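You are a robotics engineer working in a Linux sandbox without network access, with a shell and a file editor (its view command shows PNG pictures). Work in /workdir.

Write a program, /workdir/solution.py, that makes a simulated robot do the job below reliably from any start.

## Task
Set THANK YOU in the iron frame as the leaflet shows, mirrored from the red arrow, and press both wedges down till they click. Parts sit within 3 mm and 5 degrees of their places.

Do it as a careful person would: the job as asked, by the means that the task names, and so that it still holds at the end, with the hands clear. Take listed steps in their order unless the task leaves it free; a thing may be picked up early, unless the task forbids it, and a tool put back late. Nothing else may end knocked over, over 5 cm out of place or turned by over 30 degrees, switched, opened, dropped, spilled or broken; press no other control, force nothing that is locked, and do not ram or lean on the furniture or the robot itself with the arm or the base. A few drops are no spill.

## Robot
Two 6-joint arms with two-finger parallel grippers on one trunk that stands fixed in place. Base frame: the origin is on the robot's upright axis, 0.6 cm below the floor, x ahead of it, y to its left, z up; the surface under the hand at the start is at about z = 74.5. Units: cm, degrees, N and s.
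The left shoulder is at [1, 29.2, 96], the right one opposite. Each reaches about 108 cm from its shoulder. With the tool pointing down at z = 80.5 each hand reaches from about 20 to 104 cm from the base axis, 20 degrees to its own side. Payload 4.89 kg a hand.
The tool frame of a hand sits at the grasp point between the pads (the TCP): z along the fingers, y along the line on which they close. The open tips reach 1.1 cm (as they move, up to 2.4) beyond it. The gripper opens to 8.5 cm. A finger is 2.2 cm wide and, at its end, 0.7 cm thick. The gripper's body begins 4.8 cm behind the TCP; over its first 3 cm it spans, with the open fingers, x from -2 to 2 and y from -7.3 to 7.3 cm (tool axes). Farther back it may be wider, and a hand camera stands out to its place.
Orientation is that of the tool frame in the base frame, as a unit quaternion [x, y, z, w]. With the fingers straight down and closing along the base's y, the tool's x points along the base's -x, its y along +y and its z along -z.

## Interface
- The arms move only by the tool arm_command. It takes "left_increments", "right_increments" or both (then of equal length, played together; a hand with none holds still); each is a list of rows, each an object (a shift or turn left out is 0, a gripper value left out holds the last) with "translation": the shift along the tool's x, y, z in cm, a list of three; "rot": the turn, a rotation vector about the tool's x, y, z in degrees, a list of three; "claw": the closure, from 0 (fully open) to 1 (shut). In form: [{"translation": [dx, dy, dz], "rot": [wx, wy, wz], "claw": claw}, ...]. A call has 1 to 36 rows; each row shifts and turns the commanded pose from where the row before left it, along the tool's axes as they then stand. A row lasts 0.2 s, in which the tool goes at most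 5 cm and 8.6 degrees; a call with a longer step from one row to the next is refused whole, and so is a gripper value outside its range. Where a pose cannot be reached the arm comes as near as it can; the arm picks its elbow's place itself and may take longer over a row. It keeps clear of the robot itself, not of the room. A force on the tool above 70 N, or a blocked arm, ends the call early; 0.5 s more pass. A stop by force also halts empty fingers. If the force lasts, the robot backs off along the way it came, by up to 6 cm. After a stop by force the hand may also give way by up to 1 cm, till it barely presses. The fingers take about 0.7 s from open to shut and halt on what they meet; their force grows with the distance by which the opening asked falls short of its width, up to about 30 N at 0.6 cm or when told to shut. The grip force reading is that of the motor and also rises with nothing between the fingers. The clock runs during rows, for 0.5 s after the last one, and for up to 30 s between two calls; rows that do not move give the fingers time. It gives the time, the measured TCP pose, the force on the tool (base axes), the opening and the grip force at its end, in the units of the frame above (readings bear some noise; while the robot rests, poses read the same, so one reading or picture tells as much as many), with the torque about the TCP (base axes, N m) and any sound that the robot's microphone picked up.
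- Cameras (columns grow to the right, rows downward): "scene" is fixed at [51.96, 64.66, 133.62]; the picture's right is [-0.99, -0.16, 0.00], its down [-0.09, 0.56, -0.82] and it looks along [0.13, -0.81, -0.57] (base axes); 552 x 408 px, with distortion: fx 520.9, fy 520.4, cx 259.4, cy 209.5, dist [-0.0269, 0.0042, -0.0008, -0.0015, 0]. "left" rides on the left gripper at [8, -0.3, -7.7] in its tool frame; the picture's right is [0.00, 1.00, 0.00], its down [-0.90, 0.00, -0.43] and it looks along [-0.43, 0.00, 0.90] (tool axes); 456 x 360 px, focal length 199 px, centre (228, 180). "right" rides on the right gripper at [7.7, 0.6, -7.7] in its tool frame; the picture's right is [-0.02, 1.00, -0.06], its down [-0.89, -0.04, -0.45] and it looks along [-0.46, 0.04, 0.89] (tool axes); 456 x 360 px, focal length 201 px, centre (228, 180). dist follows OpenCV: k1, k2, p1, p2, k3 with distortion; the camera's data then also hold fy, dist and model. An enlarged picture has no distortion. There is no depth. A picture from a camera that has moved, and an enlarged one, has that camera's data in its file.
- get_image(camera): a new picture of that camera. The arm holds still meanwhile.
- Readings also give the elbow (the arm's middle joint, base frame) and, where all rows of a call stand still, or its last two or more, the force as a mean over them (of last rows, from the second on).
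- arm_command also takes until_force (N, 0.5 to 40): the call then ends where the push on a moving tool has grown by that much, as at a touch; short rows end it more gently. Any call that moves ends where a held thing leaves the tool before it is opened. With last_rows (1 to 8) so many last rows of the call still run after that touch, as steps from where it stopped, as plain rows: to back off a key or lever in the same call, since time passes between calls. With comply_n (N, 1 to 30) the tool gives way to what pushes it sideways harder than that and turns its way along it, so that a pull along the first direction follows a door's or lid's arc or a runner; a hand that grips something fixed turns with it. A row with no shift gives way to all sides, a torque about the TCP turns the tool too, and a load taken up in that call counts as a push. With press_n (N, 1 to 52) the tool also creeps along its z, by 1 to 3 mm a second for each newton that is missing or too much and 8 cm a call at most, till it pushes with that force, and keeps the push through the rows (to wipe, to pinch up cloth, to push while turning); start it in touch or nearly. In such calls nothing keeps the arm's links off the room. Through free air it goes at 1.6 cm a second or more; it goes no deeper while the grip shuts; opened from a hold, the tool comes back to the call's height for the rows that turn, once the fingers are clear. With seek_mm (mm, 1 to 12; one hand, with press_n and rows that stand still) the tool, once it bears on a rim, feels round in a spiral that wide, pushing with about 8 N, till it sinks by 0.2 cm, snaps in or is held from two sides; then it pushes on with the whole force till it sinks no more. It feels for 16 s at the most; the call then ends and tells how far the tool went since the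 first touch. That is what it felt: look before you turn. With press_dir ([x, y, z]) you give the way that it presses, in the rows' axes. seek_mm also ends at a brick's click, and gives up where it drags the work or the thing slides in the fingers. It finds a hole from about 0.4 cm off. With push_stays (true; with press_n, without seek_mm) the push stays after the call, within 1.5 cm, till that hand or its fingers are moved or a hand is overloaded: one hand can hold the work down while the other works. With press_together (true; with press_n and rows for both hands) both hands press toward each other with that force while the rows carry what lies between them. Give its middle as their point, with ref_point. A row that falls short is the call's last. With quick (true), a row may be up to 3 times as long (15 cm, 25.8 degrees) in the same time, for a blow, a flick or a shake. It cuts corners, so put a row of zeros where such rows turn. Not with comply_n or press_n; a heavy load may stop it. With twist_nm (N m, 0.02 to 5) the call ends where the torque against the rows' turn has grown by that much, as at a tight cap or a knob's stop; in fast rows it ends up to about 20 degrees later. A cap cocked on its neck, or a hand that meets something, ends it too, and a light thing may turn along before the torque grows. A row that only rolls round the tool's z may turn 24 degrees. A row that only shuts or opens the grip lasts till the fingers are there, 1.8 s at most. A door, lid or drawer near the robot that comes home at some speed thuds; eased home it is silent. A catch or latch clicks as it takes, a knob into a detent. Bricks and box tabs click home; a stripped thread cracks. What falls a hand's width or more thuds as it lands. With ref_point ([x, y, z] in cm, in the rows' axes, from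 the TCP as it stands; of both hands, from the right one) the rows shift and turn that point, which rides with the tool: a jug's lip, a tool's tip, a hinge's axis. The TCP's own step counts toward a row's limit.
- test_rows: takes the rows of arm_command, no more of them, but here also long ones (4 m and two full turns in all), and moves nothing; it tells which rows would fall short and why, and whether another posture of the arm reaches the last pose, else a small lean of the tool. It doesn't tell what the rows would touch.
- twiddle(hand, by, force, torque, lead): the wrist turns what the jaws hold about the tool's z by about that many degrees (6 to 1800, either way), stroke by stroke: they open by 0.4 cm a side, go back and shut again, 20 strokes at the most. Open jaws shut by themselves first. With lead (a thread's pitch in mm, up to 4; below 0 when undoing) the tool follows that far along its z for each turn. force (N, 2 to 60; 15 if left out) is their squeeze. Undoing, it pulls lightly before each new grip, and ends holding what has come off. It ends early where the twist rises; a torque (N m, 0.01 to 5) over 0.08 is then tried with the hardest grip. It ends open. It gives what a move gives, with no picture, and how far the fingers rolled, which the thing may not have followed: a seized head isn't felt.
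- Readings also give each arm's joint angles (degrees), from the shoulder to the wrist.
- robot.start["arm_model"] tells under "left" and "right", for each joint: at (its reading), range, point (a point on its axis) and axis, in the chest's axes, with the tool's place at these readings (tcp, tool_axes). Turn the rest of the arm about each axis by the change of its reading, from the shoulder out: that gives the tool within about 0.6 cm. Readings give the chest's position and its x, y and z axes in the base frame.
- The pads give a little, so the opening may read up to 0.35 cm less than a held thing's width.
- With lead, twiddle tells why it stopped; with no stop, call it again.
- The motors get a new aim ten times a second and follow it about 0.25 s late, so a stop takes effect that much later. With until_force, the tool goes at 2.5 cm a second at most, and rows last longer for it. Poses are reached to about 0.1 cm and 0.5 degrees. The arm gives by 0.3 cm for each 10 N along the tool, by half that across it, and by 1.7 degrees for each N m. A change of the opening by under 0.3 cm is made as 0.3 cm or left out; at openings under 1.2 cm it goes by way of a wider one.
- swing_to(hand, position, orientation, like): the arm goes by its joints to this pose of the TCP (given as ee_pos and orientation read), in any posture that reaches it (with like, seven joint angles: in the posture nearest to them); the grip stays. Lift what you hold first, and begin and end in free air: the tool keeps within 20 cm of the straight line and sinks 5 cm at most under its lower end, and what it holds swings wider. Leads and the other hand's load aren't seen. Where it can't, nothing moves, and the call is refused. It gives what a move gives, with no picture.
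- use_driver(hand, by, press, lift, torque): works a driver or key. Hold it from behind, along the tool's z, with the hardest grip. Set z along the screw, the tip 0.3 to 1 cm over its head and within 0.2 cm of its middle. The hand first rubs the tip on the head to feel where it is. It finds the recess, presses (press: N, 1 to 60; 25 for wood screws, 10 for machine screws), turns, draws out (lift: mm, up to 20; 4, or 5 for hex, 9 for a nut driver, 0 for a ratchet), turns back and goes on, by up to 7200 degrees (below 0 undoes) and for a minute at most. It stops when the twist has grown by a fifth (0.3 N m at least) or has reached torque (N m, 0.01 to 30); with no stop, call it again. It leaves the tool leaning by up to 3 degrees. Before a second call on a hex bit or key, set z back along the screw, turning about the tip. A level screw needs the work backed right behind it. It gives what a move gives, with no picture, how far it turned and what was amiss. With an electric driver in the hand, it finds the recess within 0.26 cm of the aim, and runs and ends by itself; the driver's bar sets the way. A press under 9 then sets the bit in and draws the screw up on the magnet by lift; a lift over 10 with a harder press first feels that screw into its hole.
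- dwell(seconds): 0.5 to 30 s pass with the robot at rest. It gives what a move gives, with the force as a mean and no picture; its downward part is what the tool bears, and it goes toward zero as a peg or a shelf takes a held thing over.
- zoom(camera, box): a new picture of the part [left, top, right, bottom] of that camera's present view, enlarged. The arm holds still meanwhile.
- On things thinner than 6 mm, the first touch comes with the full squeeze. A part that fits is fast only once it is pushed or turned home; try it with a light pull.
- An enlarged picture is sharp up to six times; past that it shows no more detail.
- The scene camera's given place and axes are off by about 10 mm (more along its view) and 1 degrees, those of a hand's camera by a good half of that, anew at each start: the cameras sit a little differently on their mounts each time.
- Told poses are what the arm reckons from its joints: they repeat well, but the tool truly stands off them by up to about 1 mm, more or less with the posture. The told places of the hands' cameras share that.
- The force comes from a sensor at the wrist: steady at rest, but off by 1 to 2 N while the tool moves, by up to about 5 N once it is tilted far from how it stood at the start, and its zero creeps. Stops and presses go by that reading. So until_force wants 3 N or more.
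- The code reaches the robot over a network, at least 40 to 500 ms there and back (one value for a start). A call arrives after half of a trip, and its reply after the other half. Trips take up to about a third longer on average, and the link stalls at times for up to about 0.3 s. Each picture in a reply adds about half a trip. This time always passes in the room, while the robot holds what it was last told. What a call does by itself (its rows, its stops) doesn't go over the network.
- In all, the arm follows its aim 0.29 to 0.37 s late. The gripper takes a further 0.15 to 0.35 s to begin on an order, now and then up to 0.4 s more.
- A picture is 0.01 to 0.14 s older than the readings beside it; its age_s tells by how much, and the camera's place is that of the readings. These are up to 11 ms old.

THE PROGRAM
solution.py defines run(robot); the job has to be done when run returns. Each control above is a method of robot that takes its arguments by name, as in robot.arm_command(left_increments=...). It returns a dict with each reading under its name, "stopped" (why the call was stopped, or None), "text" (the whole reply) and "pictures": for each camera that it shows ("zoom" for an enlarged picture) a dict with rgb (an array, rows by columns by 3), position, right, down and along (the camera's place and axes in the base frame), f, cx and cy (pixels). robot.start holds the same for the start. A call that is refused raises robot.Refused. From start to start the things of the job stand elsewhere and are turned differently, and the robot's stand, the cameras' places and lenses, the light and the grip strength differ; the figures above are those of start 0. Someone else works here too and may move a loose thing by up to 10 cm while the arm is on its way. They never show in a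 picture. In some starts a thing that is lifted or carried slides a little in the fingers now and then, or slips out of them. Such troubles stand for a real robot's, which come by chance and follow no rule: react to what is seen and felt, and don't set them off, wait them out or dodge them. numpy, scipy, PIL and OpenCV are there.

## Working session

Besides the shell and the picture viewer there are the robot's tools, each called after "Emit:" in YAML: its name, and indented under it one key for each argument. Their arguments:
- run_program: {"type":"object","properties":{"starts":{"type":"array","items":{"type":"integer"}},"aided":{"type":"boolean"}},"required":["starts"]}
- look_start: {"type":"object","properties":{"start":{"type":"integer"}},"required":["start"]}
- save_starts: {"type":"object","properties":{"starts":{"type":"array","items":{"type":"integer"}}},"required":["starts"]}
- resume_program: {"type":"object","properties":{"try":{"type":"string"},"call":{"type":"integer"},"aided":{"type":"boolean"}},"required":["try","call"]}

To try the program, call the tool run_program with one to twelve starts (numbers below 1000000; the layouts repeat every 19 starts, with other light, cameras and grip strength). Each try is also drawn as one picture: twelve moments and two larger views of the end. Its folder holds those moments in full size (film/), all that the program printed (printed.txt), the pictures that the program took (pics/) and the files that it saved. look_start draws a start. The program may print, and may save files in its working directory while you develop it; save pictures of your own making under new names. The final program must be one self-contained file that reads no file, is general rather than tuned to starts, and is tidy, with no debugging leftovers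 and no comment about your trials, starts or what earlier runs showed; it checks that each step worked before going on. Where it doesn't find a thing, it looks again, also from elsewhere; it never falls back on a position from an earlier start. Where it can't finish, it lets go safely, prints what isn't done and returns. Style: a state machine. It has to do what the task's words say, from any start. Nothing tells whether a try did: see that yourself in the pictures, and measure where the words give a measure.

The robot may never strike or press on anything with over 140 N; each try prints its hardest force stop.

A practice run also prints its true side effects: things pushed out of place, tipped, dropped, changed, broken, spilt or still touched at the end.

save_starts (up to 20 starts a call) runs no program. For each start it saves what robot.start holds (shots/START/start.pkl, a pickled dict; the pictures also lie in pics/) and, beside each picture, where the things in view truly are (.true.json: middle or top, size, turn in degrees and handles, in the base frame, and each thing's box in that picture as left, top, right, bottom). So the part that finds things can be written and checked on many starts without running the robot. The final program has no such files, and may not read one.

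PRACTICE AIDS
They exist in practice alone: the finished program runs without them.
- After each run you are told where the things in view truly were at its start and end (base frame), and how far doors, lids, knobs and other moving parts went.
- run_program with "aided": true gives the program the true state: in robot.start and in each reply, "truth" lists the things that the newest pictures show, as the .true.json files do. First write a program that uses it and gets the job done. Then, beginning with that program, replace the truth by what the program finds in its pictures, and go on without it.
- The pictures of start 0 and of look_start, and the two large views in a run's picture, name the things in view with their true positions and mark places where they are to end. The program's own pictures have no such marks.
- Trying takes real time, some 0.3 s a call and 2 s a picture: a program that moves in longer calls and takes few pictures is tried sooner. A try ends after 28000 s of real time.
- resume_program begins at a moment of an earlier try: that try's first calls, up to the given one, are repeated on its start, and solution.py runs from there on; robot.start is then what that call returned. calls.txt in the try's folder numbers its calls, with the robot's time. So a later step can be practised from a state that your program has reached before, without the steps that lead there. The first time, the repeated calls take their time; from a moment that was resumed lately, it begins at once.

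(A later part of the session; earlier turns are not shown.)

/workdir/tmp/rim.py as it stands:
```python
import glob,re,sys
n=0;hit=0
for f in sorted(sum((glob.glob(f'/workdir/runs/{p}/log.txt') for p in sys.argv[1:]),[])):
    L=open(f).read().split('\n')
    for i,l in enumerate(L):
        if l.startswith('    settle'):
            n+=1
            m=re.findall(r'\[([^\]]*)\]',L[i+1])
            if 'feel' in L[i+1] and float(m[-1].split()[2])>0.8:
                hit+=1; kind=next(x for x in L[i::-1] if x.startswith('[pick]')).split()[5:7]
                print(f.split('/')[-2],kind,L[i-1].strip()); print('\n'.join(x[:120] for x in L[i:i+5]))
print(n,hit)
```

Emit:
run_program:
  starts: [19,32,34,35,37,38]

```text
start 19: the program ran to its end; ended at 1308 s after 595 calls; force stops 0; side effects: none; picture: runs/029_start19/film.png
truly, at the start (base frame, cm): letter t block middle [56.1, -18.9, 76.6], turned 97.0 degrees; letter h block middle [65.9, 21.1, 76.6], turned 124.0 degrees; letter a block middle [69.8, -30.2, 76.6], turned -81.0 degrees; letter n block middle [55.2, 10.2, 76.6], turned -83.0 degrees; letter k block middle [80.1, -6.1, 76.6], turned -8.0 degrees; letter y block middle [70.6, -37.4, 76.6], turned 119.0 degrees; letter o block middle [80.9, -13.2, 76.6], turned -168.0 degrees; letter u block middle [81.0, -28.9, 76.6], turned 100.0 degrees; sprig block middle [58.6, 3.1, 76.6], turned -4.0 degrees; brass wedge middle [54.5, -7.6, 76.4], turned 112.0 degrees; brass wedge middle [82.6, -18.6, 76.4], turned 41.0 degrees; letter e block middle [68.2, -24.7, 76.6], turned -95.0 degrees; iron type frame middle [69.1, -8.5, 76.2], turned -93.0 degrees; letter l block middle [77.9, 7.2, 76.5], turned -88.0 degrees; green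 project board middle [68.6, -8.5, 74.9], turned -93.0 degrees
truly, at the end (base frame, cm): letter t block middle [71.8, -16.5, 77.1], turned -93.0 degrees; letter h block middle [71.9, -13.7, 77.1], turned 87.0 degrees; letter a block middle [72.1, -10.5, 77.1], turned -93.0 degrees; letter n block middle [72.3, -7.1, 77.1], turned -93.0 degrees; letter k block middle [72.4, -3.9, 77.1], turned -93.0 degrees; letter y block middle [65.9, -16.1, 77.1], turned -93.0 degrees; letter o block middle [66.1, -12.9, 77.1], turned 87.0 degrees; letter u block middle [66.2, -9.5, 77.1], turned -93.0 degrees; sprig block middle [66.5, -5.0, 77.1], turned -93.0 degrees; brass wedge middle [72.6, -1.4, 77.0], turned -94.0 degrees; brass wedge middle [66.7, -1.0, 77.0], turned -93.0 degrees; beech feed block middle [69.1, 69.7, 77.2], turned -90.0 degrees
Setback in bring: TEST DROP at [-5.28  7.7   0.  ]
Setback in pick: the Y does not lie as it did
Setback in bring: TEST DROP at [-0.98  1.18  0.  ]
Setback in pick: the U does not lie as it did
Setback in bring: TEST DROP at [-7.33  6.48  0.  ]
THANK YOU is set, and both wedges have clicked.

start 32: the program ran to its end; ended at 969 s after 498 calls; force stops 0; side effects: none; picture: runs/029_start32/film.png
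truly, at the start (base frame, cm): letter t block middle [48.3, -8.9, 75.2], turned -115.0 degrees; letter h block middle [72.5, -6.3, 75.2], turned -45.0 degrees; letter a block middle [65.7, 42.7, 75.2], turned -164.0 degrees; letter n block middle [58.1, 28.6, 75.2], turned -159.0 degrees; letter k block middle [74.4, 16.7, 74.9], turned 63.0 degrees; letter y block middle [57.8, 48.0, 75.2], turned 56.0 degrees; letter o block middle [75.4, 4.6, 74.9], turned 58.0 degrees; letter u block middle [71.2, 31.0, 75.2], turned 142.0 degrees; sprig block middle [42.6, 28.3, 75.2], turned -101.0 degrees; brass wedge middle [52.3, -16.4, 75.1], turned 164.0 degrees; brass wedge middle [58.0, -8.0, 75.1], turned -142.0 degrees; letter e block middle [60.0, -3.0, 75.2], turned -88.0 degrees; letter l block middle [65.4, 30.2, 75.1], turned -81.0 degrees; iron type frame middle [58.8, 13.3, 74.8], turned -86.0 degrees; green project board middle [58.3, 13.2, 73.6], turned -86.0 degrees
truly, at the end (base frame, cm): letter t block middle [62.6, 6.1, 75.8], turned -85.0 degrees; letter h block middle [62.4, 8.8, 75.8], turned -85.0 degrees; letter a block middle [62.1, 12.0, 75.8], turned -85.0 degrees; letter n block middle [61.9, 15.4, 75.8], turned -85.0 degrees; letter k block middle [61.6, 18.6, 75.8], turned -85.0 degrees; letter y block middle [56.8, 5.6, 75.8], turned -85.0 degrees; letter o block middle [56.6, 8.8, 75.8], turned -85.0 degrees; letter u block middle [56.3, 12.2, 75.8], turned -85.0 degrees; sprig block middle [55.9, 16.6, 75.8], turned -85.0 degrees; brass wedge middle [61.4, 21.1, 75.6], turned 95.0 degrees; brass wedge middle [55.6, 20.6, 75.6], turned 95.0 degrees
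Setback in bring: TEST DROP at [ 9.04 -7.04  0.  ]
Setback in bring: TEST DROP at [ 7.76 -2.64 -0.  ]
Setback in bring: TEST DROP at [-11.85  -2.35   0.  ]
THANK YOU is set, and both wedges have clicked.

start 34: the program ran to its end; ended at 1394 s after 656 calls; force stops 0; side effects: none; picture: runs/029_start34/film.png
truly, at the start (base frame, cm): letter t block middle [46.3, -8.7, 75.3], turned -134.0 degrees; letter h block middle [43.9, 29.8, 75.3], turned 111.0 degrees; letter a block middle [74.5, -25.1, 75.3], turned 68.0 degrees; letter n block middle [72.4, 15.9, 75.6], turned 65.0 degrees; letter k block middle [45.5, 16.2, 75.5], turned -124.0 degrees; letter y block middle [75.6, 27.2, 74.8], turned 108.0 degrees; letter o block middle [71.3, -4.9, 75.6], turned -99.0 degrees; letter u block middle [48.0, 21.4, 75.6], turned 157.0 degrees; sprig block middle [47.8, 37.1, 75.6], turned -139.0 degrees; brass wedge middle [53.0, -17.1, 75.5], turned -9.0 degrees; brass wedge middle [77.0, -12.5, 75.1], turned -52.0 degrees; letter l block middle [67.4, 24.9, 75.6], turned -82.0 degrees; iron type frame middle [60.8, 9.1, 75.2], turned -87.0 degrees; letter e block middle [61.6, -6.5, 75.6], turned -89.0 degrees; green project board middle [60.3, 9.0, 74.0], turned -87.0 degrees; greeting leaflet middle [90.1, 10.5, 86.9], turned -87.0 degrees
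truly, at the end (base frame, cm): letter t block middle [63.9, 2.1, 76.1], turned -87.0 degrees; letter h block middle [63.8, 4.8, 76.1], turned -87.0 degrees; letter a block middle [63.6, 7.8, 76.1], turned -87.0 degrees; letter n block middle [63.5, 11.1, 76.1], turned -87.0 degrees; letter k block middle [63.4, 14.1, 76.1], turned -87.0 degrees; letter y block middle [58.3, 2.0, 76.1], turned -87.0 degrees; letter o block middle [58.2, 5.0, 76.1], turned -87.0 degrees; letter u block middle [58.1, 8.2, 76.1], turned -87.0 degrees; sprig block middle [57.9, 12.4, 76.1], turned -87.0 degrees; brass wedge middle [57.7, 16.2, 76.0], turned -87.0 degrees; brass wedge middle [63.2, 16.5, 76.0], turned -86.0 degrees
Setback in bring: TEST DROP at [-4.63  5.94  0.  ]
Setback in set_down: stopped in row 18 (left hand): the held thing left the tool; the commanded pose is now the measured one
Setback in pick: the K does not lie as it did
Setback in pick: stopped in row 6 (left hand): the held thing left the tool; the commanded pose is now the measured one
Setback in bring: TEST DROP at [-5.95 -5.86  0.  ]
Setback in bring: TEST DROP at [3.58 1.08 0.  ]
THANK YOU is set, and both wedges have clicked.

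start 35: the program ran to its end; ended at 1182 s after 537 calls; force stops 0; side effects: none; picture: runs/029_start35/film.png
truly, at the start (base frame, cm): letter t block middle [93.8, -12.1, 76.2], turned 59.0 degrees; letter h block middle [84.9, 46.6, 76.6], turned 137.0 degrees; letter a block middle [62.6, -6.3, 76.5], turned 140.0 degrees; letter n block middle [58.7, 42.6, 76.4], turned -50.0 degrees; letter k block middle [79.3, -20.3, 76.3], turned -146.0 degrees; letter y block middle [58.8, 33.0, 76.3], turned 155.0 degrees; letter o block middle [87.2, 13.6, 76.6], turned 120.0 degrees; letter u block middle [76.9, 51.6, 76.4], turned -55.0 degrees; sprig block middle [64.2, 18.8, 76.6], turned -166.0 degrees; brass wedge middle [86.5, 19.2, 76.5], turned 89.0 degrees; brass wedge middle [86.4, -5.3, 76.5], turned 145.0 degrees; iron type frame middle [76.3, 15.8, 76.2], turned -86.0 degrees; green project board middle [75.8, 15.8, 75.0], turned -86.0 degrees
truly, at the end (base frame, cm): letter t block middle [79.6, 8.9, 77.1], turned -86.0 degrees; letter h block middle [79.4, 11.6, 77.1], turned 93.0 degrees; letter a block middle [79.2, 14.7, 77.1], turned -86.0 degrees; letter n block middle [79.0, 17.9, 77.1], turned -86.0 degrees; letter k block middle [78.8, 21.0, 77.1], turned -86.0 degrees; letter y block middle [74.0, 8.7, 77.1], turned -86.0 degrees; letter o block middle [73.8, 11.7, 77.1], turned 94.0 degrees; letter u block middle [73.5, 14.9, 77.1], turned -86.0 degrees; sprig block middle [73.3, 19.1, 77.1], turned -86.0 degrees; brass wedge middle [78.6, 23.3, 77.0], turned 94.0 degrees; brass wedge middle [73.0, 23.0, 77.0], turned 94.0 degrees
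Setback in bring: TEST DROP at [ 0.5  -1.97  0.  ]
Setback in bring: TEST DROP at [-3.8  -7.19  0.  ]
Setback in bring: TEST DROP at [-11.09  -6.05   0.  ]
THANK YOU is set, and both wedges have clicked.

start 37: the program ran to its end; ended at 913 s after 478 calls; force stops 0; side effects: none; picture: runs/029_start37/film.png
truly, at the start (base frame, cm): letter t block middle [53.7, -37.6, 75.7], turned 111.0 degrees; letter h block middle [91.2, -5.3, 75.4], turned 13.0 degrees; letter a block middle [52.0, -45.3, 75.7], turned 103.0 degrees; letter n block middle [77.7, -58.4, 75.7], turned -95.0 degrees; letter k block middle [63.4, -1.3, 75.7], turned -47.0 degrees; letter y block middle [74.5, 8.7, 75.7], turned -99.0 degrees; letter o block middle [63.9, -46.7, 75.7], turned 7.0 degrees; letter u block middle [59.3, -53.7, 75.7], turned -51.0 degrees; sprig block middle [60.1, -14.3, 75.7], turned -54.0 degrees; brass wedge middle [85.9, -22.1, 75.6], turned -29.0 degrees; brass wedge middle [80.5, -40.8, 75.6], turned -105.0 degrees; letter e block middle [68.0, -40.4, 75.6], turned -104.0 degrees; iron type frame middle [71.4, -24.3, 75.3], turned -102.0 degrees; green project board middle [71.0, -24.2, 74.1], turned -102.0 degrees; letter l block middle [82.5, -9.9, 75.6], turned -97.0 degrees
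truly, at the end (base frame, cm): letter t block middle [72.8, -31.9, 76.2], turned -102.0 degrees; letter h block middle [73.3, -29.3, 76.2], turned -102.0 degrees; letter a block middle [73.9, -26.4, 76.2], turned -102.0 degrees; letter n block middle [74.6, -23.2, 76.2], turned -102.0 degrees; letter k block middle [75.3, -20.2, 76.2], turned -102.0 degrees; letter y block middle [67.3, -30.6, 76.2], turned -102.0 degrees; letter o block middle [67.9, -27.6, 76.2], turned -102.0 degrees; letter u block middle [68.6, -24.5, 76.2], turned -102.0 degrees; sprig block middle [69.5, -20.3, 76.2], turned -102.0 degrees; brass wedge middle [70.4, -16.6, 76.1], turned -102.0 degrees; brass wedge middle [75.8, -17.8, 76.1], turned 77.0 degrees
Setback in bring: TEST DROP at [ 2.29 -0.73  0.  ]
Setback in bring: TEST DROP at [ 9.87 -2.32  0.  ]
Setback in bring: TEST DROP at [ 9.4  -6.55  0.  ]
THANK YOU is set, and both wedges have clicked.

start 38: the program ran to its end; ended at 1505 s after 667 calls; force stops 0; side effects: none; picture: runs/029_start38/film.png
truly, at the start (base frame, cm): letter t block middle [56.1, -18.8, 76.6], turned 97.0 degrees; letter h block middle [65.9, 21.1, 76.6], turned 124.0 degrees; letter a block middle [69.8, -30.2, 76.6], turned -81.0 degrees; letter n block middle [55.2, 10.2, 76.6], turned -83.0 degrees; letter k block middle [80.1, -6.0, 76.6], turned -8.0 degrees; letter y block middle [70.6, -37.4, 76.6], turned 119.0 degrees; letter o block middle [80.9, -13.2, 76.6], turned -168.0 degrees; letter u block middle [81.0, -28.9, 76.6], turned 100.0 degrees; sprig block middle [58.6, 3.1, 76.6], turned -4.0 degrees; brass wedge middle [54.5, -7.6, 76.4], turned 112.0 degrees; brass wedge middle [82.6, -18.6, 76.4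], turned 41.0 degrees; letter e block middle [68.2, -24.7, 76.6], turned -95.0 degrees; letter l block middle [77.9, 7.3, 76.5], turned -88.0 degrees; iron type frame middle [69.1, -8.5, 76.2], turned -93.0 degrees; green project board middle [68.6, -8.5, 74.9], turned -93.0 degrees
truly, at the end (base frame, cm): letter t block middle [71.6, -16.1, 77.1], turned -93.0 degrees; letter h block middle [71.7, -13.3, 77.1], turned 87.0 degrees; letter a block middle [72.0, -10.1, 77.1], turned -93.0 degrees; letter n block middle [72.1, -6.7, 77.1], turned -93.0 degrees; letter k block middle [72.3, -3.4, 77.1], turned -94.0 degrees; letter y block middle [65.7, -15.7, 77.1], turned -93.0 degrees; letter o block middle [66.0, -12.5, 77.1], turned 87.0 degrees; letter u block middle [66.2, -9.1, 77.1], turned -93.0 degrees; sprig block middle [66.4, -4.6, 77.1], turned -94.0 degrees; brass wedge middle [72.5, -0.9, 77.0], turned -93.0 degrees; brass wedge middle [66.6, -0.6, 77.0], turned -92.0 degrees; beech feed block middle [69.0, 69.7, 77.2], turned -90.0 degrees
Setback in pick: the T does not lie as it did
Setback in bring: TEST DROP at [-2.18 -4.34  0.  ]
Setback in bring: TEST DROP at [ 7.87 -0.34  0.  ]
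Setback in pick: the U does not lie as it did
Setback in bring: stopped in row 17 (right hand): the held thing left the tool; the commanded pose is now the measured one
THANK YOU is set, and both wedges have clicked.
```

```bash
cd /workdir; for s in 19 34 38; do echo == $s; grep -B3 -A6 "does not lie" runs/029_start$s/log.txt | grep -v "frame q\|^\[recover" | cut -c1-150; done; python3 tmp/rim.py '029*' | tail -40
```

```text
== 19
    feel True way 1.10 went 0.74 F [ 2.5 -1.  -0.8] 
[pick] #272 t=588 pic=91 cpu=63 Y right 2.291 slot [58.88 11.33 76.39] [ 0.   -0.    2.15] [  -0.   -0. -180.]
    mismatch rate Y 0.337 q 0.662 pic 92 in frame [-19.21 -11.1   -0.53]
PRINT Setback in pick: the Y does not lie as it did
    recognise 2 Y 0.054 0.222 [59.12 11.35 76.37] tilt 0 pic 98
[pick] #290 t=627 pic=98 cpu=65 Y left 2.358 slot [59.12 11.35 76.37] [-0.    0.    2.15] [0. 0. 0.]
    mismatch rate Y 0.052 q 0.884 pic 99 in frame [-19.29 -11.06  -0.52]
    feel False way 2.59 went 2.52 F [0.  0.2 0.1] 
--
    feel False way 1.10 went 1.01 F [ 0.8  0.8 -0.7] 
[pick] #381 t=822 pic=121 cpu=95 U right 20.259 STOP [ 56.95 -22.61  77.47] [ 0.    1.56 -1.56] [100.84 100.84 -41.77]
    mismatch rate U 0.021 q 0.912 pic 122 in frame [ 14.33 -11.77  -0.19]
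PRINT Setback in pick: the U does not lie as it did
    recognise 2 wedge 0.212 0.034 [ 56.81 -23.07  76.35] tilt 0 pic 128
    recognise 2 U 0.012 0.001 [ 56.67 -22.36  76.67] tilt 180 pic 128
    recognise 3 wedge 0.249 0.001 [ 56.69 -22.04  76.32] tilt 90 pic 129
    recognise 3 U 0.014 0.000 [ 56.66 -22.35  76.67] tilt 180 pic 129
== 34
    seated N True [-0.    0.04  0.01] [-0.    0.   -0.28]
[pick] #268 t=554 pic=92 cpu=56 K left 2.726 slot [45.59 16.14 75.3 ] [-0.55  0.    2.18] [0. 0. 0.]
    mismatch rate K 0.910 q 0.000 pic 93 in frame [ -7.81 -14.51  -0.7 ]
PRINT Setback in pick: the K does not lie as it did
    recognise 2 K 0.058 0.215 [42.49 16.46 74.64] tilt 0 pic 99
[pick] #283 t=580 pic=99 cpu=58 K left 3.544 slot [42.49 16.46 74.64] [-0.55  0.    2.48] [0. 0. 0.]
    mismatch rate K 0.053 q 0.856 pic 100 in frame [ -8.35 -18.    -1.33]
    feel False way 2.63 went 2.66 F [1.3 0.2 0.2] 
== 38
    recognise 2 wedge 0.056 0.125 [ 82.57 -18.64  76.33] tilt 0 pic 50
[pick] #105 t=257 pic=50 cpu=35 T right 2.043 slot [ 56.08 -18.9   76.41] [-0.    0.    2.15] [0. 0. 0.]
    mismatch rate T 1.150 q 0.000 pic 51 in frame [ 11.07 -12.42  -0.63]
PRINT Setback in pick: the T does not lie as it did
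    recognise 2 T 0.041 0.138 [ 57.34 -24.25  76.42] tilt 0 pic 57
[pick] #120 t=290 pic=57 cpu=37 T right 2.028 slot [ 57.34 -24.25  76.42] [-0.    0.    2.15] [0. 0. 0.]
    mismatch rate T 0.041 q 0.906 pic 58 in frame [ 16.42 -10.79  -0.51]
    feel False way 2.60 went 2.63 F [-0.6  0.6  1. ] 
--
    feel True way 1.10 went 0.74 F [0.5 0.8 2.1] 
[pick] #491 t=1138 pic=170 cpu=105 U left 2.838 slot [58.99 11.58 76.45] [-0.55  0.    2.15] [0. 0. 0.]
    mismatch rate U 0.267 q 0.568 pic 171 in frame [-19.57 -11.02  -0.51]
PRINT Setback in pick: the U does not lie as it did
    recognise 2 U 0.056 0.175 [59.23 11.61 76.45] tilt 0 pic 177
[pick] #507 t=1173 pic=177 cpu=107 U left 2.824 slot [59.23 11.61 76.45] [-0.55  0.    2.15] [0. 0. 0.]
    mismatch rate U 0.051 q 0.873 pic 178 in frame [-19.53 -11.07  -0.54]
    feel False way 2.60 went 2.63 F [0.7 0.5 0.3] 
    feel False way 0.72 went 0.69 F [-0.5  0.7  0.1] [-0.61  0.    0.27]
    feel False way 0.64 went 0.61 F [0.3 1.  0.1] [0.   0.01 0.22]
[check_seat] #209 t=423 pic=74 cpu=39
029_start19 ['U', 'right'] frame q 0.867 moved [ 0.12  0.   -0.01] -0.035 pic 139
    settle 5 [-0.05  0.    0.02] [-0.18  0.12 -0.18]
    feel True way 1.21 went 0.42 F [ 0.4  0.8 -0.5] [-0.52  0.    0.98]
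    feel False way 0.79 went 0.76 F [ 0.4  0.7 -0.6] [-0.53 -0.01  0.22]
    feel False way 0.56 went 0.45 F [ 0.2  3.2 -1. ] [-0.09 -0.04  0.25]
[check_seat] #451 t=990 pic=139 cpu=119
029_start32 ['T', 'right'] frame q 0.916 moved [ 0.    0.03 -0.03] 0.009 pic 54
    settle 5 [-0.01 -0.06  0.06] [-0.02 -0.07 -0.16]
    feel True way 1.09 went 0.21 F [-0.3  0.   0.8] [-0.58  0.05  1.15]
    feel True way 0.88 went 0.04 F [-0.5  0.   0.5] [-0.58  0.04  1.11]
      press 6.000 [62.64, 6.5, 78.05] [-0.6, 0.2, -0.1]
      #128 {'stopped': 'stopped in row 2 (right hand): it sank and bears again, or is held from two sides; the commanded
029_start34 ['H', 'left'] frame q 0.905 moved [-0.03 -0.    0.02] 0.207 pic 59
    settle 5 [0.03 0.08 0.06] [ 0.24 -0.2  -0.31]
    feel True way 1.04 went 0.22 F [0.6 0.7 0.1] [ 0.58 -0.06  1.08]
    feel True way 0.82 went 0.05 F [ 0.3  0.2 -0.3] [ 0.58 -0.04  1.04]
      press 6.000 [63.78, 5.95, 78.36] [1.1, 0.0, 0.9]
      #146 {'stopped': 'stopped in row 2 (left hand): it sank and bears again, or is held from two sides; the commanded 
029_start34 ['N', 'left'] frame q 0.872 moved [-0.02  0.03  0.02] 0.282 pic 91
    settle 5 [0.   0.03 0.03] [-0.22  0.37 -0.22]
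    feel True way 1.00 went 0.33 F [-0.1  0.3  0.4] [-0.59  0.04  1.  ]
    feel False way 0.67 went 0.72 F [ 1.  -0.9  0.1] [-0.57  0.04  0.28]
    feel False way 0.60 went 0.55 F [-0.1  0.9 -0.2] [-0.02  0.03  0.28]
[check_seat] #267 t=554 pic=91 cpu=56
029_start37 ['wedge', 'right'] frame q 0.895 moved [-0.01  0.02 -0.  ] 0.036 pic 141
    settle 3 [0.   0.01 0.02] [-0.03  0.27 -0.29]
    feel True way 1.62 went 0.72 F [-0.3 -0.5 -0.3] [-0.13 -0.    1.17]
    feel False way 0.90 went 0.85 F [-0.5 -0.1 -1.7] [-0.12 -0.05  0.32]
    feel False way 0.15 went 0.06 F [ 0.3  4.3 -1.8] [-0.09 -0.06  0.28]
[check_seat] #461 t=883 pic=141 cpu=71
029_start38 ['K', 'right'] frame q 0.871 moved [ 0.03  0.02 -0.02] 0.011 pic 81
    settle 5 [ 0.06  0.02 -0.03] [-0.15 -0.1  -0.12]
    feel True way 1.26 went 0.42 F [0.2 0.7 0.5] [-0.61  0.05  1.03]
    feel False way 0.84 went 0.74 F [0.2 0.7 0.4] [-0.63  0.04  0.29]
    feel False way 0.66 went 0.66 F [0.2 0.8 0.5] [ 0.03 -0.03  0.24]
[check_seat] #230 t=501 pic=81 cpu=39
66 7
```

```bash
cd /workdir; cat build.sh; ls dev dev/versions; wc -l dev/src/*; cat dev/src/1_geometry.py dev/src/2_vision.py
```

```text
#!/bin/bash
cd /workdir
cat dev/src/[0-9]*.py > dev/final.py
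if [ "$1" = final ]; then cp dev/final.py solution.py; else cat dev/final.py dev/debug.py > solution.py; fi
python3 -m py_compile solution.py && wc -l solution.py; python3 -m pyflakes dev/final.py 2>/dev/null; true
dev:
base0.py
cases.py
collect.py
debug.py
final.py
fing.py
fit0.py
fit1.py
fit2.py
lib.py
mkresume.py
replay.py
settle.py
src
src_024
versions

dev/versions:
v010.py
v011.py
v013.py
v014.py
v017.py
v018.py
v024.py
v025.py
v029.py
  342 dev/src/1_geometry.py
  211 dev/src/2_vision.py
  255 dev/src/3_scene.py
  227 dev/src/4_arm.py
  226 dev/src/5_plan.py
  508 dev/src/6_job.py
 1769 total
"""Sets THANK YOU in the iron type frame and locks both rows with the brass wedges.

Models of the frame and of the parts are fitted to enlarged pictures of the hand cameras, a
planner picks grasps (and regrasps on the board where needed), and the state machine in `Job`
moves one part after the other, checking each step. Units: cm, degrees, N.
"""
import contextlib
import itertools
from collections import Counter, namedtuple
from functools import cached_property, lru_cache

import cv2
import numpy as np
from scipy import ndimage
from scipy.optimize import least_squares, minimize
from scipy.spatial.transform import Rotation

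# ------------------------------------------------------------------------------------------------
# Geometry. A pose is a 4 x 4 matrix.

UP = np.array([0.0, 0.0, 1.0])
CORNERS = np.array(list(itertools.product((-1.0, 1.0), repeat=3)))
SQUARE = np.array([[1.0, 1.0], [-1.0, 1.0], [-1.0, -1.0], [1.0, -1.0]])
inverse = np.linalg.inv


def length(vectors):
    return np.linalg.norm(vectors, axis=-1)


def unit(vectors):
    return vectors / np.maximum(length(vectors), 1e-9)[..., None]


def wrapped(angle):
    return (angle + 180.0) % 360.0 - 180.0


def bearing(vector):
    return np.degrees(np.arctan2(vector[1], vector[0]))


def shift(vector):
    pose = np.eye(4)
    pose[:3, 3] = vector
    return pose


def turn(x=0.0, y=0.0, z=0.0):
    """The turn by the rotation vector (x, y, z)."""
    pose = np.eye(4)
    pose[:3, :3] = cv2.Rodrigues(np.radians([x, y, z]))[0]
    return pose


def turn_vector(pose):
    return Rotation.from_matrix(pose[:3, :3]).as_rotvec(degrees=True)


def placed(pose, position):
    """The orientation of `pose` at another position."""
    return shift(position - pose[:3, 3]) @ pose


def carry(pose, points):
    return np.asarray(points, float) @ pose[:3, :3].T + pose[:3, 3]


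def tilt(pose):
    return np.degrees(np.arccos(np.clip(pose[2, 2], -1.0, 1.0)))


def at_height(points, z):
    return np.column_stack([points, np.full(len(points), z)])


class Box(namedtuple("Box", "pose half")):
    def corners(self):
        return carry(self.pose, CORNERS * self.half)

    def bottom(self):
        return self.pose[2, 3] - np.abs(self.pose[2, :3]) @ self.half

    def top(self):
        return self.pose[2, 3] + np.abs(self.pose[2, :3]) @ self.half

    def grown(self, margin):
        return Box(self.pose, self.half + margin)

    def distance(self, points):
        """Signed distance from the box's surface, negative inside."""
        beyond = np.moveaxis(np.abs((points - self.pose[:3, 3]) @ self.pose[:3, :3]) - self.half, -1, 0).copy()
        return np.sqrt((np.maximum(beyond, 0.0) ** 2).sum(axis=0)) + np.minimum(beyond.max(axis=0), 0.0)

    def plan_distance(self, points):
        """The same as seen from above: the box counts as endless along its most upright axis."""
        endless = np.where(np.arange(3) == np.abs(self.pose[2, :3]).argmax(), 1e3, self.half)
        return Box(self.pose, endless).distance(points)


# ------------------------------------------------------------------------------------------------
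# The kit at scale 1; its true scale is measured. In the axes of the frame and of each part,
# x points to the arrow's end of a row and y to the head of the letters.

FRAME_HALF = np.array([9.75, 6.1])
FRAME_HEIGHT = 1.55
CHANNEL_HALF = np.array([8.155, 1.75])
CHANNEL_DEPTH = 1.0
ROW_Y = (2.75, -2.75)
ARROW = (9.0, 2.75, 0.0)
ROWS = (("T", "H", "A", "N", "K"), ("Y", "O", "U", "sprig"))
SPARES = ("E", "L")
WEDGE = "wedge"
SYMMETRIC = ("H", "N", "O", WEDGE)  # the same after half a turn
WIDTHS = {"T": 2.3, "H": 2.9, "A": 3.1, "N": 3.3, "K": 2.7, "Y": 2.5, "O": 3.5, "U": 2.8,
          "sprig": 5.53, "E": 2.45, "L": 2.1, WEDGE: 1.8}
PLAY = 0.03
BEVEL = 0.02
INK_Z = 1.33


def mirrored(half, flip=(-1, 1)):
    return half + [(x * flip[0], y * flip[1]) for x, y in reversed(half)]


def half_turned(half):
    return half + [(-x, -y) for x, y in half]


LEAF = [(-87, 11), (-116, 27), (-137, 62), (-151, 135), (-89, 116), (-54, 94), (-37, 62), (-30, 11)]
STALK = [(-258, 0), (-209, 30), (-173, 42), (-135, 33), (-100, 11)]
STALK += [(x + 120 * pair, y) for pair in range(3) for x, y in LEAF] + [(257, 11)]
GLYPHS = {  # outlines of the mirrored faces, in tenths of a millimetre
    "T": [mirrored([(97, 150), (97, 92), (29, 92), (29, -150)])],
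    "H": [mirrored([(69, 29), (69, 150), (127, 150), (127, -150), (69, -150), (69, -29)])],
    "A": [mirrored([(30, 150), (137, -150), (75, -150), (56, -96)]), [(0, 64), (35, -38), (-35, -38)]],
    "N": [half_turned([(147, 150), (80, 150), (-89, -66), (-89, 150), (-147, 150)])],
    "K": [[(117, 150), (59, 150), (59, 36), (-45, 150), (-121, 150), (-13, 29), (-121, -150),
           (-55, -150), (28, -15), (59, -49), (59, -150), (117, -150)]],
    "Y": [mirrored([(0, 54), (50, 150), (107, 150), (107, 135), (29, -17), (29, -150)])],
    "O": [half_turned(mirrored([(157, 54), (150, 91), (128, 123), (98, 143), (62, 150)])),
          half_turned(mirrored([(99, 54), (89, 81), (65, 92)]))],
    "U": [mirrored([(30, -91), (53, -79), (64, -55), (64, 150), (122, 150), (122, -54), (114, -91),
                    (93, -123), (62, -143), (26, -150)])],
    "sprig": [mirrored(STALK, (1, -1))],
    "E": [mirrored([(-84, 29), (47, 29), (47, 92), (-105, 92), (-105, 150), (105, 150)], (1, -1))],
    "L": [[(87, 150), (29, 150), (29, -92), (-87, -92), (-87, -150), (87, -150)]],
    WEDGE: [],
}
WEDGE_PROFILE = [(-0.52, -1.0), (0.52, -1.0), (0.89, -0.25), (0.89, 1.09), (-0.89, 1.09), (-0.89, -0.25)]

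YELLOW, GREEN, LIGHT, WARMTH = range(4)  # the layers of a picture
PLAIN = 4                                # an edge with any change of colour, not a rise in one layer
WOOD, INK = 1, 2

Edges = namedtuple("Edges", "points tangents faces")
Shape = namedtuple("Shape", "body glyph edges half")


def sample_edges(segments, spacing, margin):
    """Points along (start, end, normals of the two adjoining faces) segments."""
    points, tangents, faces = [], [], []
    for start, end, normals in segments:
        span = length(end - start) - 2 * margin
        count = int(span / spacing + 0.7)
        direction = unit(end - start)
        for index in range(count):
            points.append(start + direction * (margin + span * (index + 0.5) / count))
            tangents.append(direction)
            faces.append(normals)
    return Edges(np.array(points), np.array(tangents), np.array(faces, float))


def sides(ring):
    return zip(ring, np.roll(ring, -1, axis=0))


@lru_cache(maxsize=None)
def part_shape(kind):
    """A part is a prism along y with its foot at z = -1, and a raised glyph on top."""
    if kind == WEDGE:
        profile, half = np.array(WEDGE_PROFILE), np.array([WIDTHS[kind] / 2, 1.68, 1.05])
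    else:
        half = np.array([WIDTHS[kind] / 2, 1.7, 1.165])
        profile = SQUARE * (half[0] - BEVEL, 1.0 - BEVEL)
    ring = np.insert(profile, 1, 0.0, axis=1)
    end = np.array([0.0, half[1] - BEVEL, 0.0])
    normals = [unit(np.cross(end, b - a)) for a, b in sides(ring)]
    segments = []
    for index, (a, b) in enumerate(sides(ring)):
        segments += [(a + side, b + side, (normals[index], unit(side))) for side in (end, -end)]
        segments.append((a - end, a + end, (normals[index], normals[index - 1])))
    glyph = [at_height(np.array(outline) / 100.0, INK_Z) for outline in GLYPHS[kind]]
    segments += [(a, b, (UP, -UP)) for outline in glyph for a, b in sides(outline)]
    return Shape(np.vstack([ring + end, ring - end]), glyph, sample_edges(segments, 0.13, 0.1), half)


@lru_cache(maxsize=None)
def frame_edges():
    """The upper edges of the frame's walls, and the lower ones in the channels; the first face is the wall."""
    rings = [(at_height(SQUARE * FRAME_HALF, 0.0), 1)]
    rings += [(at_height(SQUARE * CHANNEL_HALF + (0, y), z), -1) for y in ROW_Y for z in (0.0, -CHANNEL_DEPTH)]
    return sample_edges([(a, b, (outward * unit(np.cross(b - a, UP)), UP))
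                         for ring, outward in rings for a, b in sides(ring)], 0.2, 0.5)


class Thing:
    """A model at a pose, with a scale and the share of its edges that its last fit found."""

    def __init__(self, kind, pose, scale, quality=0.0):
        self.kind, self.pose, self.scale, self.quality = kind, pose, scale, quality

    @property
    def position(self):
        return self.pose[:3, 3]

    def moved(self, pose, scale=None):
        return type(self)(self.kind, pose, scale or self.scale, self.quality)

    def world(self, points):
        return carry(self.pose, np.asarray(points) * self.scale)

    def seen_edges(self, edges, view):
        """Edge points, their pixels, their normals there, and how squarely their faces are seen."""
        rotation = self.pose[:3, :3]
        points = self.world(edges.points)
        pixels = view.project(points)
        along = unit(view.project(points + 0.01 * edges.tangents @ rotation.T) - pixels)
        facing = np.einsum("nfi,ni->nf", edges.faces, unit(view.position - points) @ rotation)
        return points, pixels, along[:, ::-1] * (-1, 1), facing


def fill(image, polygons, value):
    cv2.fillPoly(image, [np.round(polygon * 16).astype(np.int32) for polygon in polygons], value, shift=4)


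def hull(pixels):
    return cv2.convexHull(pixels.astype(np.float32))[:, 0]


class Part(Thing):
    """A letter block, the sprig block or a wedge."""

    @property
    def shape(self):
        return part_shape(self.kind)

    def box(self):
        half = self.shape.half
        return Box(self.pose @ shift(UP * (half[2] - 1.0) * self.scale), half * self.scale)

    def twins(self):
        """The poses in which the part looks the same."""
        return [self.pose @ turn(z=z) for z in ((0, 180) if self.kind in SYMMETRIC else (0,))]

    def slope(self):
        """The turn by which the part is off lying level on one of its faces."""
        axis = self.pose[:3, np.abs(self.pose[2, :3]).argmax()]
        sine = np.cross(UP, axis * np.sign(axis[2]))
        return unit(sine) * np.degrees(np.arcsin(length(sine)))

    def levelled(self):
        return self.moved(placed(turn(*-self.slope()) @ self.pose, self.position))

    def angle_to(self, pose):
        return min(length(turn_vector(inverse(twin) @ pose)) for twin in self.twins())

    def paint(self, view, relief=True):
        """A picture of WOOD and INK labels as the view would show the part."""
        labels = np.zeros(view.seen.shape, np.uint8)
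        fill(labels, [hull(view.project(self.world(self.shape.body)))], WOOD)
        faces = [view.project(self.world(outline)) for outline in self.shape.glyph]
        if relief:
            for outline, face in zip(self.shape.glyph, faces):
                foot = view.project(self.world(at_height(outline[:, :2], 1.0)))
                for wall in np.stack([face, np.roll(face, 1, 0), np.roll(foot, 1, 0), foot], axis=1):
                    fill(labels, [wall], WOOD)
        if faces and (view.position - self.world(UP * INK_Z)) @ self.pose[:3, 2] > 0:
            fill(labels, faces, INK)
        return labels

    def outline(self, view):
        """Visible edge points, their normals in the picture and what rises along these."""
        points, pixels, normals, facing = self.seen_edges(self.shape.edges, view)
        labels = self.paint(view)
        step = normals * max(2.0, 0.06 * view.density(self.position))
        ahead, behind = (view.pick(labels, pixels + side) == WOOD for side in (step, -step))
        faces = self.shape.edges.faces
        crease = ahead & behind & (facing.min(axis=1) > 0.15) & ((faces[:, 0] * faces[:, 1]).sum(axis=1) < 0.7)
        keep = ((ahead != behind) & (facing.max(axis=1) > 0)) | crease
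        normals = np.where(ahead[:, None], normals, -normals)
        return points[keep], normals[keep], np.where(crease, PLAIN, YELLOW)[keep]


class Frame(Thing):
    """The iron frame; its origin is the middle of its top face."""

    def box(self):
        return Box(self.pose @ shift(-UP * FRAME_HEIGHT / 2 * self.scale),
                   np.append(FRAME_HALF, FRAME_HEIGHT / 2) * self.scale)

    def paint(self, view):
        """A picture that is 1 on the frame's iron and 2 on the floors of its channels."""
        labels, floors, mouths = np.zeros((3,) + view.seen.shape, np.uint8)
        fill(labels, [hull(view.project(self.box().corners()))], 1)
        for image, z in ((floors, -CHANNEL_DEPTH), (mouths, 0.0)):
            fill(image, [view.project(self.world(at_height(SQUARE * CHANNEL_HALF + (0, y), z)))
                         for y in ROW_Y], 1)
        return labels + floors * mouths

    def outline(self, view):
        edges = frame_edges()
        points, pixels, normals, facing = self.seen_edges(edges, view)
        wall = facing[:, 0]
        top = edges.points[:, 2] == 0
        outer = (np.abs(edges.points[:, :2]) > FRAME_HALF - 0.01).any(axis=1)
        crease = top & (wall > 0.25)
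        keep = crease | np.where(top, wall < -0.02, wall > 0.02)
        outward = view.project(self.world(edges.points + 0.01 * edges.faces[:, 0])) - pixels
        normals = np.where((((normals * outward).sum(axis=1) > 0) != crease)[:, None], normals, -normals)
        return points[keep], normals[keep], np.where(outer & ~crease, GREEN, LIGHT)[keep]

    def seat(self, slot):
        """The part as it is to sit in the frame."""
        return Part(slot.kind, self.pose @ shift(np.array([slot.x, slot.y, 0.0]) * self.scale), self.scale)


Slot = namedtuple("Slot", "kind x y")


def leaflet_slots():
    """The places in the leaflet's order: each row from the arrow's end, then the wedges."""
    blocks, wedges = [], []
    for kinds, y in zip(ROWS, ROW_Y):
        edge = CHANNEL_HALF[0]
        for kind in kinds + (WEDGE,):
            (wedges if kind == WEDGE else blocks).append(Slot(kind, edge - PLAY - WIDTHS[kind] / 2, y))
            edge -= PLAY + WIDTHS[kind]
    return blocks + wedges


SLOTS = leaflet_slots()
# ------------------------------------------------------------------------------------------------
# Vision

FINE = 0.0  # a search for edges within two pixels only
UNUSABLE_PICTURE = (ValueError, IndexError, ArithmeticError, cv2.error)  # what a fit to an empty view may raise


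class View:
    """A picture with its pinhole camera; `seen` is false where something known hides the scene."""

    def __init__(self, rgb, pose, f, centre, white, seen=None):
        self.rgb, self.pose, self.f, self.centre, self.white = rgb, pose, f, np.array(centre), white
        self.position, self.axes = pose[:3, 3], pose[:3, :3]
        self.seen = np.ones(rgb.shape[:2], np.uint8) if seen is None else seen

    def project(self, points):
        local = (points - self.position) @ self.axes
        return self.f * local[..., :2] / np.maximum(local[..., 2:], 0.5) + self.centre

    def density(self, points):
        """Pixels to the centimetre at these points."""
        return self.f / np.maximum((points - self.position) @ self.axes[:, 2], 0.5)

    def at_level(self, pixels, z):
        """Where the rays through these pixels reach the height z."""
        rays = at_height((np.atleast_2d(pixels) - self.centre) / self.f, 1.0) @ self.axes.T
        return self.position + rays * (z - self.position[2]) / rays[:, 2:]

    def without(self, bodies):
        """The view less what the convex hulls of these sets of points cover."""
        seen = self.seen.copy()
        for points in bodies:
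            fill(seen, [hull(self.project(points))], 0)
        return View(self.rgb, self.pose, self.f, self.centre, self.white, seen)

    def facing(self, plane, half, density):
        """The view resampled to look squarely at a rectangle about the origin of the pose `plane`."""
        pose = placed(plane @ turn(x=180), self.position)
        local = carry(inverse(pose), plane[:3, 3])
        size = np.round(2 * density * np.asarray(half)).astype(int)
        f, centre = density * local[2], (size - 1) / 2 - density * local[:2]
        own, new = (np.array([[k, 0, c[0]], [0, k, c[1]], [0, 0, 1]]) for k, c in
                    ((self.f, self.centre), (f, centre)))
        warp = own @ self.axes.T @ pose[:3, :3] @ inverse(new)
        blurred = cv2.GaussianBlur(self.rgb, (0, 0), max(0.3, 0.3 * self.density(plane[:3, 3]) / density))
        rgb, seen = (cv2.warpPerspective(image, warp, tuple(size), flags=cv2.INTER_LINEAR | cv2.WARP_INVERSE_MAP)
                     for image in (blurred, self.seen))
        return View(rgb, pose, f, centre, self.white, seen)

    @staticmethod
    def pick(image, pixels, interpolation=cv2.INTER_NEAREST):
        grid = pixels.reshape(len(pixels), -1, 2).astype(np.float32)
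        return cv2.remap(image, grid, None, interpolation).reshape(pixels.shape[:-1] + image.shape[2:])

    @cached_property
    def layers(self):
        """Per pixel: how much it looks like wood or brass, and like the board; its log lightness and warmth."""
        red, green, blue = cv2.split(np.log(self.rgb / self.white.astype(np.float32) + 6.0))
        yellow = np.clip((np.minimum(green - blue, 0.7 * (red - blue)) - 0.08) / 0.2, 0, 1)
        bright = np.log(self.rgb[..., :2].mean(axis=2) + 6.0)
        glare = np.clip((bright - max(bright.max(), np.log(200.0)) + 0.15) / 0.07, 0, 1).astype(np.float32)
        yellow = np.maximum(yellow, 0.5 * glare)
        board = np.clip((green - red - 0.05) / 0.12, 0, 1) * (1 - yellow)
        return cv2.merge([yellow, board, (red + green + blue) / 3, red - blue])

    def find_edges(self, points, normals, rises, reach):
        """How far along the normals (cm) the picture's edges lie, and which of them were found."""
        density = self.density(points)
        span = np.ceil(max(2.0, reach * np.median(density)))
        stride = max(0.5, span / 16)
        steps = np.arange(-span - 2 * stride, span + 2.1 * stride, stride)
        lines = self.project(points)[:, None] + normals[:, None] * steps[:, None]
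        rows = np.arange(len(points))
        if reach == FINE:
            profile = self.pick(self.rgb, lines, cv2.INTER_LINEAR)
            contrast = length(profile[:, 4:] - profile[:, :-4]) / 9.0
        else:
            profile = self.pick(self.layers, lines, cv2.INTER_LINEAR)[rows, :, np.minimum(rises, LIGHT)]
            contrast = (profile[:, 4:] - profile[:, :-4]) / 0.1
        seen = self.pick(self.seen, lines)
        contrast = contrast * seen[:, 4:] * seen[:, :-4]
        steps = steps[2:-2]
        best = np.clip((contrast * (1 - 0.4 * np.abs(steps) / span)).argmax(axis=1), 1, len(steps) - 2)
        before, peak, after = (contrast[rows, best + side] for side in (-1, 0, 1))
        between = 0.5 * (before - after) / np.minimum(before - 2 * peak + after, -1e-6)
        found = (peak > 1.0) & (np.abs(between) < 2.0) & ((rises != PLAIN) | (reach == FINE))
        return (steps[best] + stride * between) / density, found

    def visible_outline(self, thing):
        points, normals, rises = thing.outline(self)
        if len(points) == 0:
            return points, normals, rises
        across = self.project(points)[:, None] + normals[:, None] * np.array([[-3.0], [3.0]])
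        keep = self.pick(self.seen, across).all(axis=1)
        return points[keep], normals[keep], rises[keep]


# How far a fit may move a model: x, y, z (cm), turns about them (radians), log scale.
ANY_POSE = np.array([1.0, 1.0, 1.0, 0.4, 0.4, 0.4, 1e-6])
LEVEL_POSE = np.array([2.0, 2.0, 3.0, 0.02, 0.02, 0.2, 1e-6])
RESTING_POSE = np.array([1.0, 1.0, 0.1, 1e-6, 1e-6, 0.3, 1e-6])
HELD_POSE = np.array([1.0, 0.1, 1.0, 0.002, 0.004, 0.02, 1e-6])  # in the tool's axes
SLID_POSE = np.array([1.0, 0.1, 1.0, 0.002, 0.4, 0.02, 1e-6])
NEARBY_POSE = np.array([0.1, 0.1, 0.05, 0.002, 0.002, 0.02, 1e-6])
ANY_SIZE = np.array([0.0, 0.0, 0.0, 0.0, 0.0, 0.0, 0.1])
FAR_REACHES = (0.6, 0.45, 0.3, 0.2, 0.1, FINE, FINE)
NEAR_REACHES = (0.2, 0.1, FINE, FINE)


def fit(thing, views, reaches, freedom, axes=np.eye(3)):
    """Pulls the model's outline onto the edges in the views, looking as far as each reach in turn."""
    total = np.zeros(7)
    for reach in reaches:
        slopes, misses, tolerances, expected = [], [], [], 0
        for view in views:
            points, normals, rises = view.visible_outline(thing)
            if len(points) == 0:
                continue
            expected += len(points)
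            miss, found = view.find_edges(points, normals, rises, reach)
            points, normals = points[found], normals[found]
            rays = (view.project(points) - view.centre) / view.f
            push = np.column_stack([normals, -(normals * rays).sum(axis=1)]) @ view.axes.T
            arms = points - thing.position
            slopes.append(np.column_stack([push @ axes, np.cross(arms, push) @ axes, (arms * push).sum(axis=1)]))
            misses.append(miss[found])
            tolerances.append(np.maximum(0.03, 1.2 / view.density(points)))
        if sum(map(len, misses)) < 15:
            return type(thing)(thing.kind, thing.pose, thing.scale)
        slopes, misses, tolerances = np.vstack(slopes), np.concatenate(misses), np.concatenate(tolerances)
        noise = np.maximum(reach, tolerances)
        step = np.zeros(7)
        for softness in (1.0, 0.5, 0.3, 0.3):
            weights = 1 / (1 + ((misses - slopes @ step) / (softness * noise)) ** 2) / (2 * noise) ** 2
            step = np.linalg.solve(slopes.T @ (slopes * weights[:, None]) + np.diag(freedom ** -2),
                                   slopes.T @ (misses * weights) - total / freedom ** 2)
        total += step
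        pose = placed(turn(*np.degrees(axes @ step[3:6])) @ thing.pose, thing.position + axes @ step[:3])
        thing = thing.moved(pose, thing.scale * np.exp(step[6]))
        thing.quality = np.count_nonzero(np.abs(misses - slopes @ step) < tolerances) / expected
    return thing


def match_frame(view, centre, reach, yaws, scales):
    """The likeliest frame within `reach` of `centre`: iron with light channels, and green around it."""
    density, size = 3.0, 15.0
    flat = view.facing(shift(centre), np.add(reach, (size, size)), density)
    small = view.facing(shift(centre), (size, size), density)
    board = np.where(flat.seen, flat.layers[..., GREEN], 0.4).astype(np.float32)
    light = flat.layers[..., LIGHT].copy()

    def contrast(image, high, low):
        return cv2.matchTemplate(image, (high / high.sum() - low / low.sum()).astype(np.float32), cv2.TM_CCORR)

    best = None
    for yaw, scale in itertools.product(yaws, scales):
        frame = Frame("frame", shift(centre) @ turn(z=yaw), scale)
        labels = frame.paint(small)
        around = ndimage.binary_dilation(labels, iterations=4) & (labels == 0)
        scores = (contrast(board, around, labels == 1)
                  + 0.3 * np.tanh(contrast(light, labels == 2, labels == 1)))
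        _, score, _, (column, row) = cv2.minMaxLoc(scores)
        if best is None or score > best.quality:
            offset = np.array([column - (scores.shape[1] - 1) / 2, (scores.shape[0] - 1) / 2 - row, 0]) / density
            best = Frame("frame", shift(offset) @ frame.pose, scale, score)
    return best


def fit_frame_afresh(view, guess):
    """Fits the frame where its place and its distance are known to a few centimetres only."""
    yaws = bearing(guess.pose[:3, 0]) + np.array([-4.0, 0.0, 4.0])
    match = match_frame(view, guess.position, 4.5, yaws, guess.scale * np.linspace(0.84, 1.16, 11))
    position = view.position + (match.position - view.position) * guess.scale / match.scale
    return fit(guess.moved(placed(match.pose, position)), [view], (0.8,) + FAR_REACHES, LEVEL_POSE)


def turned_to_arrow(view, frame):
    """The frame, turned so that its model's arrow lies on the red one; None if there is none."""
    options = [frame, frame.moved(frame.pose @ turn(z=180))]
    patch = ARROW + at_height(SQUARE * 0.12, 0.0)
    colours = [view.pick(view.rgb, view.project(option.world(patch))).mean(axis=0) + 6.0 for option in options]
    redness = [np.log(red / green) for red, green, _ in colours]
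    return options[int(np.argmax(redness))] if abs(redness[0] - redness[1]) > 0.12 else None


def iron_colour(view, frame):
    """The colour cast that the grey frame has in this view."""
    grey = ndimage.binary_erosion(frame.paint(view) * view.seen, iterations=3) & (view.rgb.max(axis=2) < 240)
    colour = view.rgb[grey].mean(axis=0)
    return colour / colour.mean()


def solve_hand_eye(sightings, scale_known):
    """The camera's offset and the frame that explain the fits of one frame from several places."""
    marks = at_height(np.vstack([SQUARE * FRAME_HALF, SQUARE * FRAME_HALF / 2]), 0.0)
    first = sightings[0][1]

    def unpack(x):
        pose = shift(first.position + x[6:9]) @ turn(z=bearing(first.pose[:3, 0]) + x[9])
        return shift(x[:3]) @ turn(*x[3:6]), first.moved(pose, first.scale + x[10])

    def misses(x):
        offset, frame = unpack(x)
        points = frame.world(marks)
        return np.array([(view.project(carry(view.pose @ inverse(view.pose @ offset), points))
                          - view.project(seen.world(marks))) / view.density(seen.position)
                         for view, seen in sightings])

    restraint = np.array([0.02] * 6 + [0.0] * 4 + [100.0 * scale_known])
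    solution = least_squares(lambda x: np.append(misses(x), restraint * x), np.zeros(11), loss="soft_l1", f_scale=0.02)
    return (*unpack(solution.x), length(misses(solution.x)).mean(axis=1))
```

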